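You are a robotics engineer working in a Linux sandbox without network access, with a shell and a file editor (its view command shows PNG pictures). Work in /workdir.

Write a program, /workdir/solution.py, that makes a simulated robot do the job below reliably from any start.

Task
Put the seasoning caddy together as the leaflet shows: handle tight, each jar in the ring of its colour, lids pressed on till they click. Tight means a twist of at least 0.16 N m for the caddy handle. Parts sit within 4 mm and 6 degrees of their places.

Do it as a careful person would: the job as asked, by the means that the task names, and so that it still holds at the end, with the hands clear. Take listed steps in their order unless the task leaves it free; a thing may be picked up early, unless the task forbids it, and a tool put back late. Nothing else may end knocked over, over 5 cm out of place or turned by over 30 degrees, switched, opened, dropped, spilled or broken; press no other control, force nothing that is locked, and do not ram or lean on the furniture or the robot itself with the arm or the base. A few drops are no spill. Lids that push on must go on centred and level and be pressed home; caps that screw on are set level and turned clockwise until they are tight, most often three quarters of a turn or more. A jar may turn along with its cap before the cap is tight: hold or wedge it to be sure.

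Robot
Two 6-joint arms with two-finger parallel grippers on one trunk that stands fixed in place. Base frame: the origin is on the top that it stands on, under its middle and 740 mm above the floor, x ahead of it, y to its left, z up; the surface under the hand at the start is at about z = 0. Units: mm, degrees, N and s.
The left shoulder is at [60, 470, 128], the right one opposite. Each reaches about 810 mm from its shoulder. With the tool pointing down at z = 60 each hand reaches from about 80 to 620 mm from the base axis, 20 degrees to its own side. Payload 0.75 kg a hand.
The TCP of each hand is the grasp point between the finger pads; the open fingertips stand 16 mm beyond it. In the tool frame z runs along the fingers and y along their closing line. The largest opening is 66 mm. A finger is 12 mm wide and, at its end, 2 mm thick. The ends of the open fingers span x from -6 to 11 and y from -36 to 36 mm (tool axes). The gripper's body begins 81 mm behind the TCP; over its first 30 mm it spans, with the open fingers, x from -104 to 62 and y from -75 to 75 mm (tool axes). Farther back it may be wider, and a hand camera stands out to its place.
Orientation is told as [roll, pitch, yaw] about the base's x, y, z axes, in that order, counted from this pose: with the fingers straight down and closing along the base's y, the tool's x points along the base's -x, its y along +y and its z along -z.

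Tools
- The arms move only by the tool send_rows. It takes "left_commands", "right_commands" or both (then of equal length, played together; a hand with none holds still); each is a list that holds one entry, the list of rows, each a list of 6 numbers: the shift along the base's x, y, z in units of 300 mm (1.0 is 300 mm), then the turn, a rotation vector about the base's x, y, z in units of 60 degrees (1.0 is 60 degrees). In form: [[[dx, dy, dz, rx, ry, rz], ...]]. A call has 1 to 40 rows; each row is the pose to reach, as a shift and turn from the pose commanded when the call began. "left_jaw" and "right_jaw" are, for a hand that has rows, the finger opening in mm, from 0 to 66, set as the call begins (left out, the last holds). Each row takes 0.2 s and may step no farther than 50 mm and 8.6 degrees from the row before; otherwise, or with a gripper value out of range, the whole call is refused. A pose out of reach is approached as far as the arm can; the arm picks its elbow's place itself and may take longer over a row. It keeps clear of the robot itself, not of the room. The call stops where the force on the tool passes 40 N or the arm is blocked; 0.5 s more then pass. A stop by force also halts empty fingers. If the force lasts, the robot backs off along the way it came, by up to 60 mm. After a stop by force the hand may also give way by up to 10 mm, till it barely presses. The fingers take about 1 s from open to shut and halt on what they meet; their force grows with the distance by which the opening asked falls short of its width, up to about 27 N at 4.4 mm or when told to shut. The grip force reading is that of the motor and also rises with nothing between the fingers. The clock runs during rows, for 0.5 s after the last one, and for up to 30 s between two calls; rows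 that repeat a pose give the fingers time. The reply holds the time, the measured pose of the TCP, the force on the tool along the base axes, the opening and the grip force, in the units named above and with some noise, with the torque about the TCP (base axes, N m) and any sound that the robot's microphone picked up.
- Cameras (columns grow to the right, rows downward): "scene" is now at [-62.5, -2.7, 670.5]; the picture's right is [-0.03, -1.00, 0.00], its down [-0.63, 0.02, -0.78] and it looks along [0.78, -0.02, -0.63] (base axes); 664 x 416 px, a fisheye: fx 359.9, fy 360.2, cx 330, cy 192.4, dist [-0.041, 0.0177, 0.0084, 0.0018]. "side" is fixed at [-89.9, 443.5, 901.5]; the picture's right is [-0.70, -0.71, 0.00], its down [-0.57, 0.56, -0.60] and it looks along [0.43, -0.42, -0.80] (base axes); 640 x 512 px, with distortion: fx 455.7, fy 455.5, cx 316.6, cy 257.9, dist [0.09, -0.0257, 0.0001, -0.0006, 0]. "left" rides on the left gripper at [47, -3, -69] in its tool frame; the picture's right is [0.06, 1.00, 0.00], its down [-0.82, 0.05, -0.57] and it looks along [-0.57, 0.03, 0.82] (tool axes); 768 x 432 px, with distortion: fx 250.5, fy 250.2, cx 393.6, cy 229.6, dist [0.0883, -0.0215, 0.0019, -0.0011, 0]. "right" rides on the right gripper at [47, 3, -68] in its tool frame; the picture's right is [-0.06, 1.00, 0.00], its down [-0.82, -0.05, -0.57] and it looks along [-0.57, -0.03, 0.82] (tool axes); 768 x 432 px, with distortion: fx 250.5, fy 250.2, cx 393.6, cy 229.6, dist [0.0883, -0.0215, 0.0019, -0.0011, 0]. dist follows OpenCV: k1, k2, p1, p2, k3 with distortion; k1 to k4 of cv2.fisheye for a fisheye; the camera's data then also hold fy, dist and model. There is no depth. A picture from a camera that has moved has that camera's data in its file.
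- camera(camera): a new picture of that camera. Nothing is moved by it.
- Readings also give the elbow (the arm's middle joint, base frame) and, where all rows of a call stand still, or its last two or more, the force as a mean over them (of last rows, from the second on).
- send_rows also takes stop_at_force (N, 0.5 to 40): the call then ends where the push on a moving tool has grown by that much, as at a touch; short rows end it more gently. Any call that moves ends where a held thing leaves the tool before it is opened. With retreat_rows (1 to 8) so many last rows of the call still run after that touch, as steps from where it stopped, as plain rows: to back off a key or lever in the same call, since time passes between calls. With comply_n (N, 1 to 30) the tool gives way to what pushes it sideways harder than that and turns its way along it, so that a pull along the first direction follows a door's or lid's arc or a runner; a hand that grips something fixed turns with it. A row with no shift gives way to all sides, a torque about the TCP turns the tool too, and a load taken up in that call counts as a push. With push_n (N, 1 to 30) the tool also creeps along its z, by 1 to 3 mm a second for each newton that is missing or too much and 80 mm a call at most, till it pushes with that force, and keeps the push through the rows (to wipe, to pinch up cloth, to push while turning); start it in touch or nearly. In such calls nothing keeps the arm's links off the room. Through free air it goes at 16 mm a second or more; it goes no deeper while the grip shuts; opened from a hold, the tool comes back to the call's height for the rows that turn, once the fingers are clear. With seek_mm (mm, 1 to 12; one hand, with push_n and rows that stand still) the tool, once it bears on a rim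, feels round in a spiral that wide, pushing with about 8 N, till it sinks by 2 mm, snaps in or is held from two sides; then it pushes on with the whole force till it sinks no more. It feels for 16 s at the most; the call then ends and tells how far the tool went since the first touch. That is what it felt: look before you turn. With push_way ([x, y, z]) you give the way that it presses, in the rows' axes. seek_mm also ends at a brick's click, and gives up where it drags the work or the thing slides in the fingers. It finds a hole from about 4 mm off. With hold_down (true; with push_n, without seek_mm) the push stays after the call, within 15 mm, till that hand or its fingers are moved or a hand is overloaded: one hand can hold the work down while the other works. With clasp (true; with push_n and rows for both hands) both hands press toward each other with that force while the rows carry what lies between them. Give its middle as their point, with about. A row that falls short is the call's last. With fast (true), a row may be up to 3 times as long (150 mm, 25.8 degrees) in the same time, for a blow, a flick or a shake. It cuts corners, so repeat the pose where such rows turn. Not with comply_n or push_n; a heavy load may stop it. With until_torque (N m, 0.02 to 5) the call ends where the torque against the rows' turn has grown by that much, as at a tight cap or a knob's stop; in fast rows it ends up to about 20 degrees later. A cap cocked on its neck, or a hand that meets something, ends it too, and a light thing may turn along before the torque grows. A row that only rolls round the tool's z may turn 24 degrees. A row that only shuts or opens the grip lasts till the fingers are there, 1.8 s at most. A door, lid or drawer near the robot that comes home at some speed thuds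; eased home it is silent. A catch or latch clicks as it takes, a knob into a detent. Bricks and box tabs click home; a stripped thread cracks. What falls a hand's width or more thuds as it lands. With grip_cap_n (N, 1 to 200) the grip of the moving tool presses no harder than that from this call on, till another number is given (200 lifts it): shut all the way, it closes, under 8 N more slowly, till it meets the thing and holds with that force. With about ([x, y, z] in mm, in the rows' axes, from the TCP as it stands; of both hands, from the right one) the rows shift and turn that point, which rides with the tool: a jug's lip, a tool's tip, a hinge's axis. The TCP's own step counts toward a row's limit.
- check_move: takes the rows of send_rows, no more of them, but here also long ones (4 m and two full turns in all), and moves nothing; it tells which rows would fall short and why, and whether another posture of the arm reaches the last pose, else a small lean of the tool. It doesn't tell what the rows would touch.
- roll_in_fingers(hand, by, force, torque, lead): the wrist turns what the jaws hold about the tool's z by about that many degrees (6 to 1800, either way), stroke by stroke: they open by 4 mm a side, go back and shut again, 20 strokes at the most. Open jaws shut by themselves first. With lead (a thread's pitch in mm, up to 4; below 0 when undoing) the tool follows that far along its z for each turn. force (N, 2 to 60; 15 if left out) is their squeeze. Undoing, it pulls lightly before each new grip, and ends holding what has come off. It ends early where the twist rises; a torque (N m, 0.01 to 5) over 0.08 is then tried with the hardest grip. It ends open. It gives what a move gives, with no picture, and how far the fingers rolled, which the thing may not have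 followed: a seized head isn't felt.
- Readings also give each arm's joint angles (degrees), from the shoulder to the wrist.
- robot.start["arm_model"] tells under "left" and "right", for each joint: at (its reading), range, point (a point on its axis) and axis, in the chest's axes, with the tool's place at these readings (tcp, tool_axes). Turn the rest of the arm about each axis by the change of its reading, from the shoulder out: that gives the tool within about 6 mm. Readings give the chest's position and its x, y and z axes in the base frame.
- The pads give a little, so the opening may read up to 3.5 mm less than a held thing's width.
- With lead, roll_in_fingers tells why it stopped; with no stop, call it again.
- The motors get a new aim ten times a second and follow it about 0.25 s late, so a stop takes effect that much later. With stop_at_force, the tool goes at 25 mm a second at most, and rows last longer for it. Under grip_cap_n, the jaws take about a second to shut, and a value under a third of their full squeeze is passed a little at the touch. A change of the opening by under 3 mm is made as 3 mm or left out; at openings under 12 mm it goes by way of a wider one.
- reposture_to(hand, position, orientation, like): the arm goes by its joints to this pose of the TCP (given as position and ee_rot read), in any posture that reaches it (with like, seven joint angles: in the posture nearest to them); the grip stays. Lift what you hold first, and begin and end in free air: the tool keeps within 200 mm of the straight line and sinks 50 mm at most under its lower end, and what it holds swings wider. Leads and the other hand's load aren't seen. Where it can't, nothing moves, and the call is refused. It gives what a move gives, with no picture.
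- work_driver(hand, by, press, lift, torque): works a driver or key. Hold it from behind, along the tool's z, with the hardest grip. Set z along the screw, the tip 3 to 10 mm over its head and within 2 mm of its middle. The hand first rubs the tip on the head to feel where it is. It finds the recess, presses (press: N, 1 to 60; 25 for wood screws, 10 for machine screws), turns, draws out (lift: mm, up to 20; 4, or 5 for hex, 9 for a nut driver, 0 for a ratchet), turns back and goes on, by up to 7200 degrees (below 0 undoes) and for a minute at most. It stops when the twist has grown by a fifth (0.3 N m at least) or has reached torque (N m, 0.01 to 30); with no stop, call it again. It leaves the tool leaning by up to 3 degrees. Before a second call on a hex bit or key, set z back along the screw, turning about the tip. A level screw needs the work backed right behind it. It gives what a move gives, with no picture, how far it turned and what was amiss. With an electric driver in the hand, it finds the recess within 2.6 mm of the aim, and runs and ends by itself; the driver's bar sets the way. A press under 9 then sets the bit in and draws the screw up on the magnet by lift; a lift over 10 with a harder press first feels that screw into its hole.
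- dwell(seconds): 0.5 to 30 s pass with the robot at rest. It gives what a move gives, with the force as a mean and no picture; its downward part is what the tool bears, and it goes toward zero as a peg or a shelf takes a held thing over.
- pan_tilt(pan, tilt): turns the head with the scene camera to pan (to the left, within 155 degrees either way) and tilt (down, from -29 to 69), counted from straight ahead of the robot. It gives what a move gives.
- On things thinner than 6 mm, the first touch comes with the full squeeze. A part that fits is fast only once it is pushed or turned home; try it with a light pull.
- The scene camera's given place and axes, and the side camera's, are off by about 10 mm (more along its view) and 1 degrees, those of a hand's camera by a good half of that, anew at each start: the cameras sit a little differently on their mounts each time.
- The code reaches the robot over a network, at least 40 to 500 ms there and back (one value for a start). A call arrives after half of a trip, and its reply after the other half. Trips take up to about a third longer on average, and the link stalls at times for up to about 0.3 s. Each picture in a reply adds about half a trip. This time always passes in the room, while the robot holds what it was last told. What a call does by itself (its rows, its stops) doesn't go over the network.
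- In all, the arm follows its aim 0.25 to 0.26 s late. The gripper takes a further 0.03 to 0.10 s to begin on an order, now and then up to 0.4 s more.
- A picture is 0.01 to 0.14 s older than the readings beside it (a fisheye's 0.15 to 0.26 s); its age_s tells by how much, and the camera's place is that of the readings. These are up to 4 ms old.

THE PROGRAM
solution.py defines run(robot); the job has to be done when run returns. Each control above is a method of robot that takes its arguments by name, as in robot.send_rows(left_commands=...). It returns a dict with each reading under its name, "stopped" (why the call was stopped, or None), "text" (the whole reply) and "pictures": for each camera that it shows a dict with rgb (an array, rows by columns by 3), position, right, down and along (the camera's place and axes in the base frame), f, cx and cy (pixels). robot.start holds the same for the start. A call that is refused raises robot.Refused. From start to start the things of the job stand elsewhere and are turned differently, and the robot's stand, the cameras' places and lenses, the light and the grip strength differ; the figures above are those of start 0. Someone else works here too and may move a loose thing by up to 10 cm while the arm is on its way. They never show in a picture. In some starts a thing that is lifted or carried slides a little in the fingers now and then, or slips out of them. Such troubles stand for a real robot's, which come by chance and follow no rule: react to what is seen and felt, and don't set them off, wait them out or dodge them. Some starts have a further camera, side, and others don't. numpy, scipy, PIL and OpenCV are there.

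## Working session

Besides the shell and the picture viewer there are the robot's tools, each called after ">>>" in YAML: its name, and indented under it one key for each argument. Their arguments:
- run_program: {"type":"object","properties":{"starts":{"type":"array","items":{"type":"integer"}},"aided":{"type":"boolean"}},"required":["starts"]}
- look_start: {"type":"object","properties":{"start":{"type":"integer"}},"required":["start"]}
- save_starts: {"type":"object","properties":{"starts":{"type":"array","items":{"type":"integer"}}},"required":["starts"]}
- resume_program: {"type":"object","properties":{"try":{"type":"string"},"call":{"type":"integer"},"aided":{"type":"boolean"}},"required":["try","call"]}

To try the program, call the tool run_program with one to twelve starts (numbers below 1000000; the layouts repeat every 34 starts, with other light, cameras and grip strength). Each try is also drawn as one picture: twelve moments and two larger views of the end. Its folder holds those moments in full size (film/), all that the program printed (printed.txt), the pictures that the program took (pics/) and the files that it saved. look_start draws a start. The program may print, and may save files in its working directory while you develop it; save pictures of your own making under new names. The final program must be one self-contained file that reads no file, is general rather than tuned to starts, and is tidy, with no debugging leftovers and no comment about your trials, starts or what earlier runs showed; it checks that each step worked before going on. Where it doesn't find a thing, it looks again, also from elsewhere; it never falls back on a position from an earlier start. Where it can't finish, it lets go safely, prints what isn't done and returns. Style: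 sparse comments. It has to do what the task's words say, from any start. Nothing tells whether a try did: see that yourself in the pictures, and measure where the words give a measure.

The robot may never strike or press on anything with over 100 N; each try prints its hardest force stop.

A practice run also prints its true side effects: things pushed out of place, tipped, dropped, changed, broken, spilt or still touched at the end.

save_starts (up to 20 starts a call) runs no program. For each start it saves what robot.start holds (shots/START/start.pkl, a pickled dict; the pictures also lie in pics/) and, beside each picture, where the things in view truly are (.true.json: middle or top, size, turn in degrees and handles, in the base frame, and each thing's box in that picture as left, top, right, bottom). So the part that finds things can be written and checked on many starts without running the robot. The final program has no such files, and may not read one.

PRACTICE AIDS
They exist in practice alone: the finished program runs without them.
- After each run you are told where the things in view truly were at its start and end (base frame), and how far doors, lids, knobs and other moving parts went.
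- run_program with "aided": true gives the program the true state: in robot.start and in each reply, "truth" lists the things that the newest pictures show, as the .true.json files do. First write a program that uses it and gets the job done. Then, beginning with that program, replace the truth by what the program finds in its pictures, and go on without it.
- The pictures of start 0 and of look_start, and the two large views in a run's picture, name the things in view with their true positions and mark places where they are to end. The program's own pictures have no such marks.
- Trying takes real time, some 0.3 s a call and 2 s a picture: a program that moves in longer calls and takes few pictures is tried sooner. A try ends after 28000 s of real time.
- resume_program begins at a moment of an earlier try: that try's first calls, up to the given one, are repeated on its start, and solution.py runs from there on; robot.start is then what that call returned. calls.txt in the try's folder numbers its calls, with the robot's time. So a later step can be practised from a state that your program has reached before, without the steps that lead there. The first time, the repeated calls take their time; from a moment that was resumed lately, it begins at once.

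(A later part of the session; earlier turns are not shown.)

View /workdir/end050_crop.png

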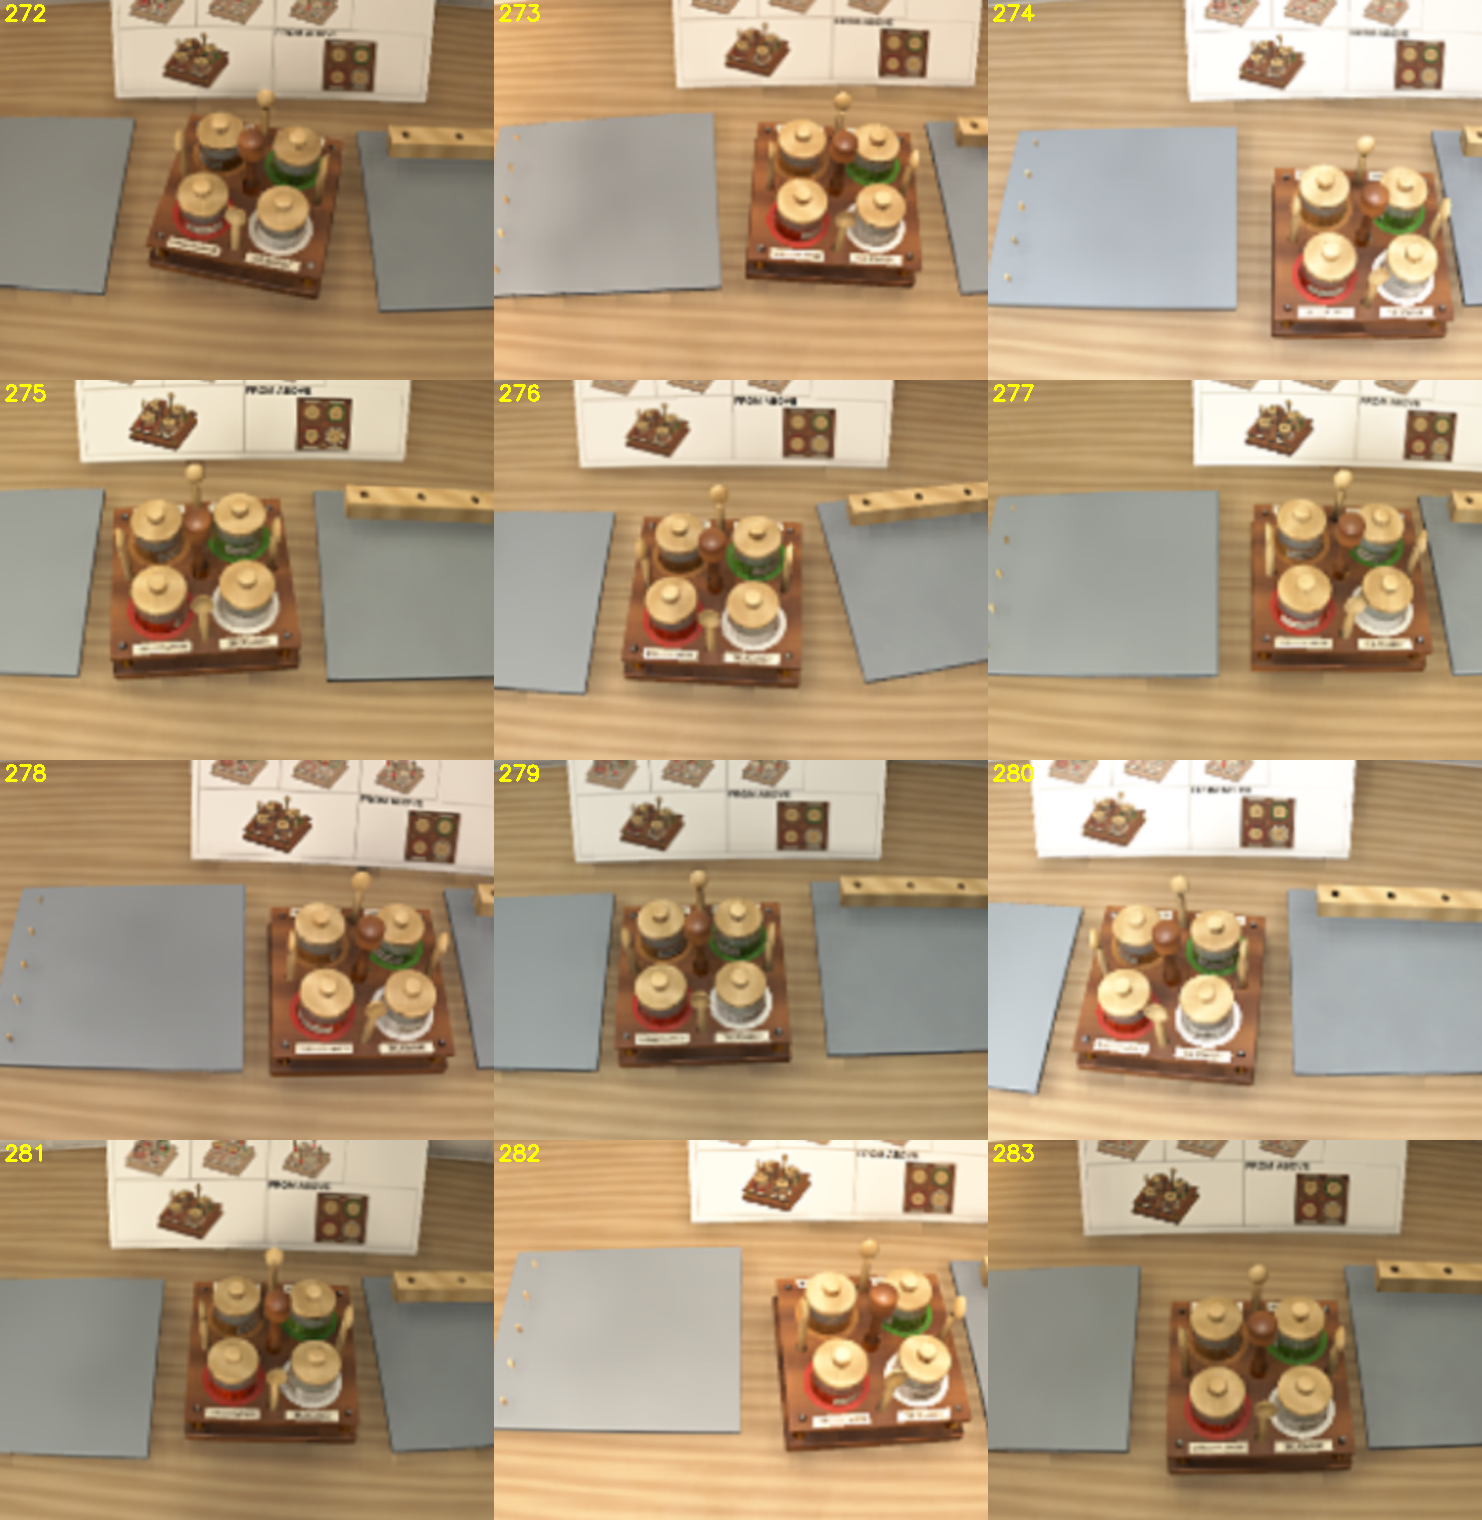

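View /workdir/end050_full.png

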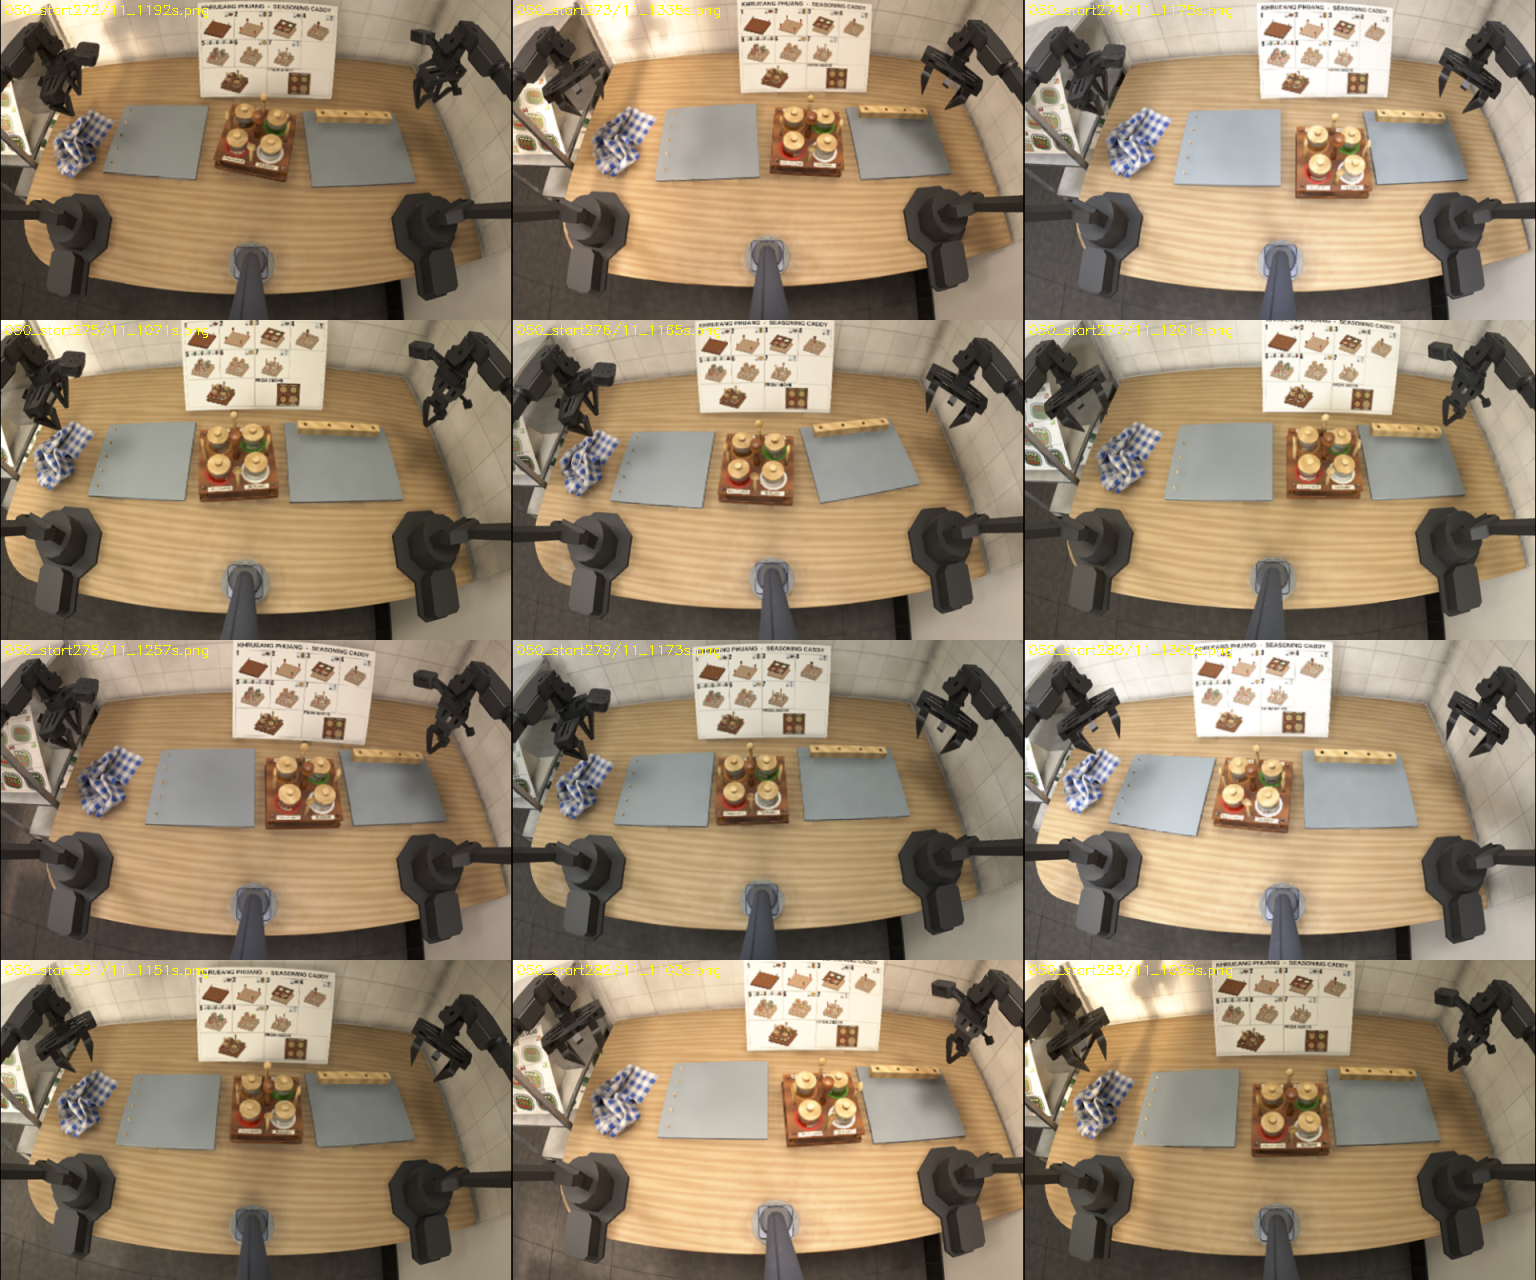

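```bash
cd /workdir && grep -nE "^(import|from) " solution.py; echo ---; grep -nE "\bopen\(|imread|imwrite|np\.load|np\.save|pickle|truth|DBG|TODO" solution.py; echo ---; grep -n "print(" solution.py; echo ---; grep -niE "#.*(trial|start [0-9]|run [0-9]|earlier|debug)" solution.py; python3 -c "import solution; print(callable(solution.run))"
```

```text
2:import functools
3:import itertools
5:import cv2
6:import numpy as np
7:from scipy.spatial.transform import Rotation
---
---
2181:                print(f"The {arm.side} hand: {why}")
2185:                print(f"Not done: {short} x {kind.name}")
2187:            print("Not done: the handle isn't tight")
2196:        print("Can't go on:", why)
---
True
```

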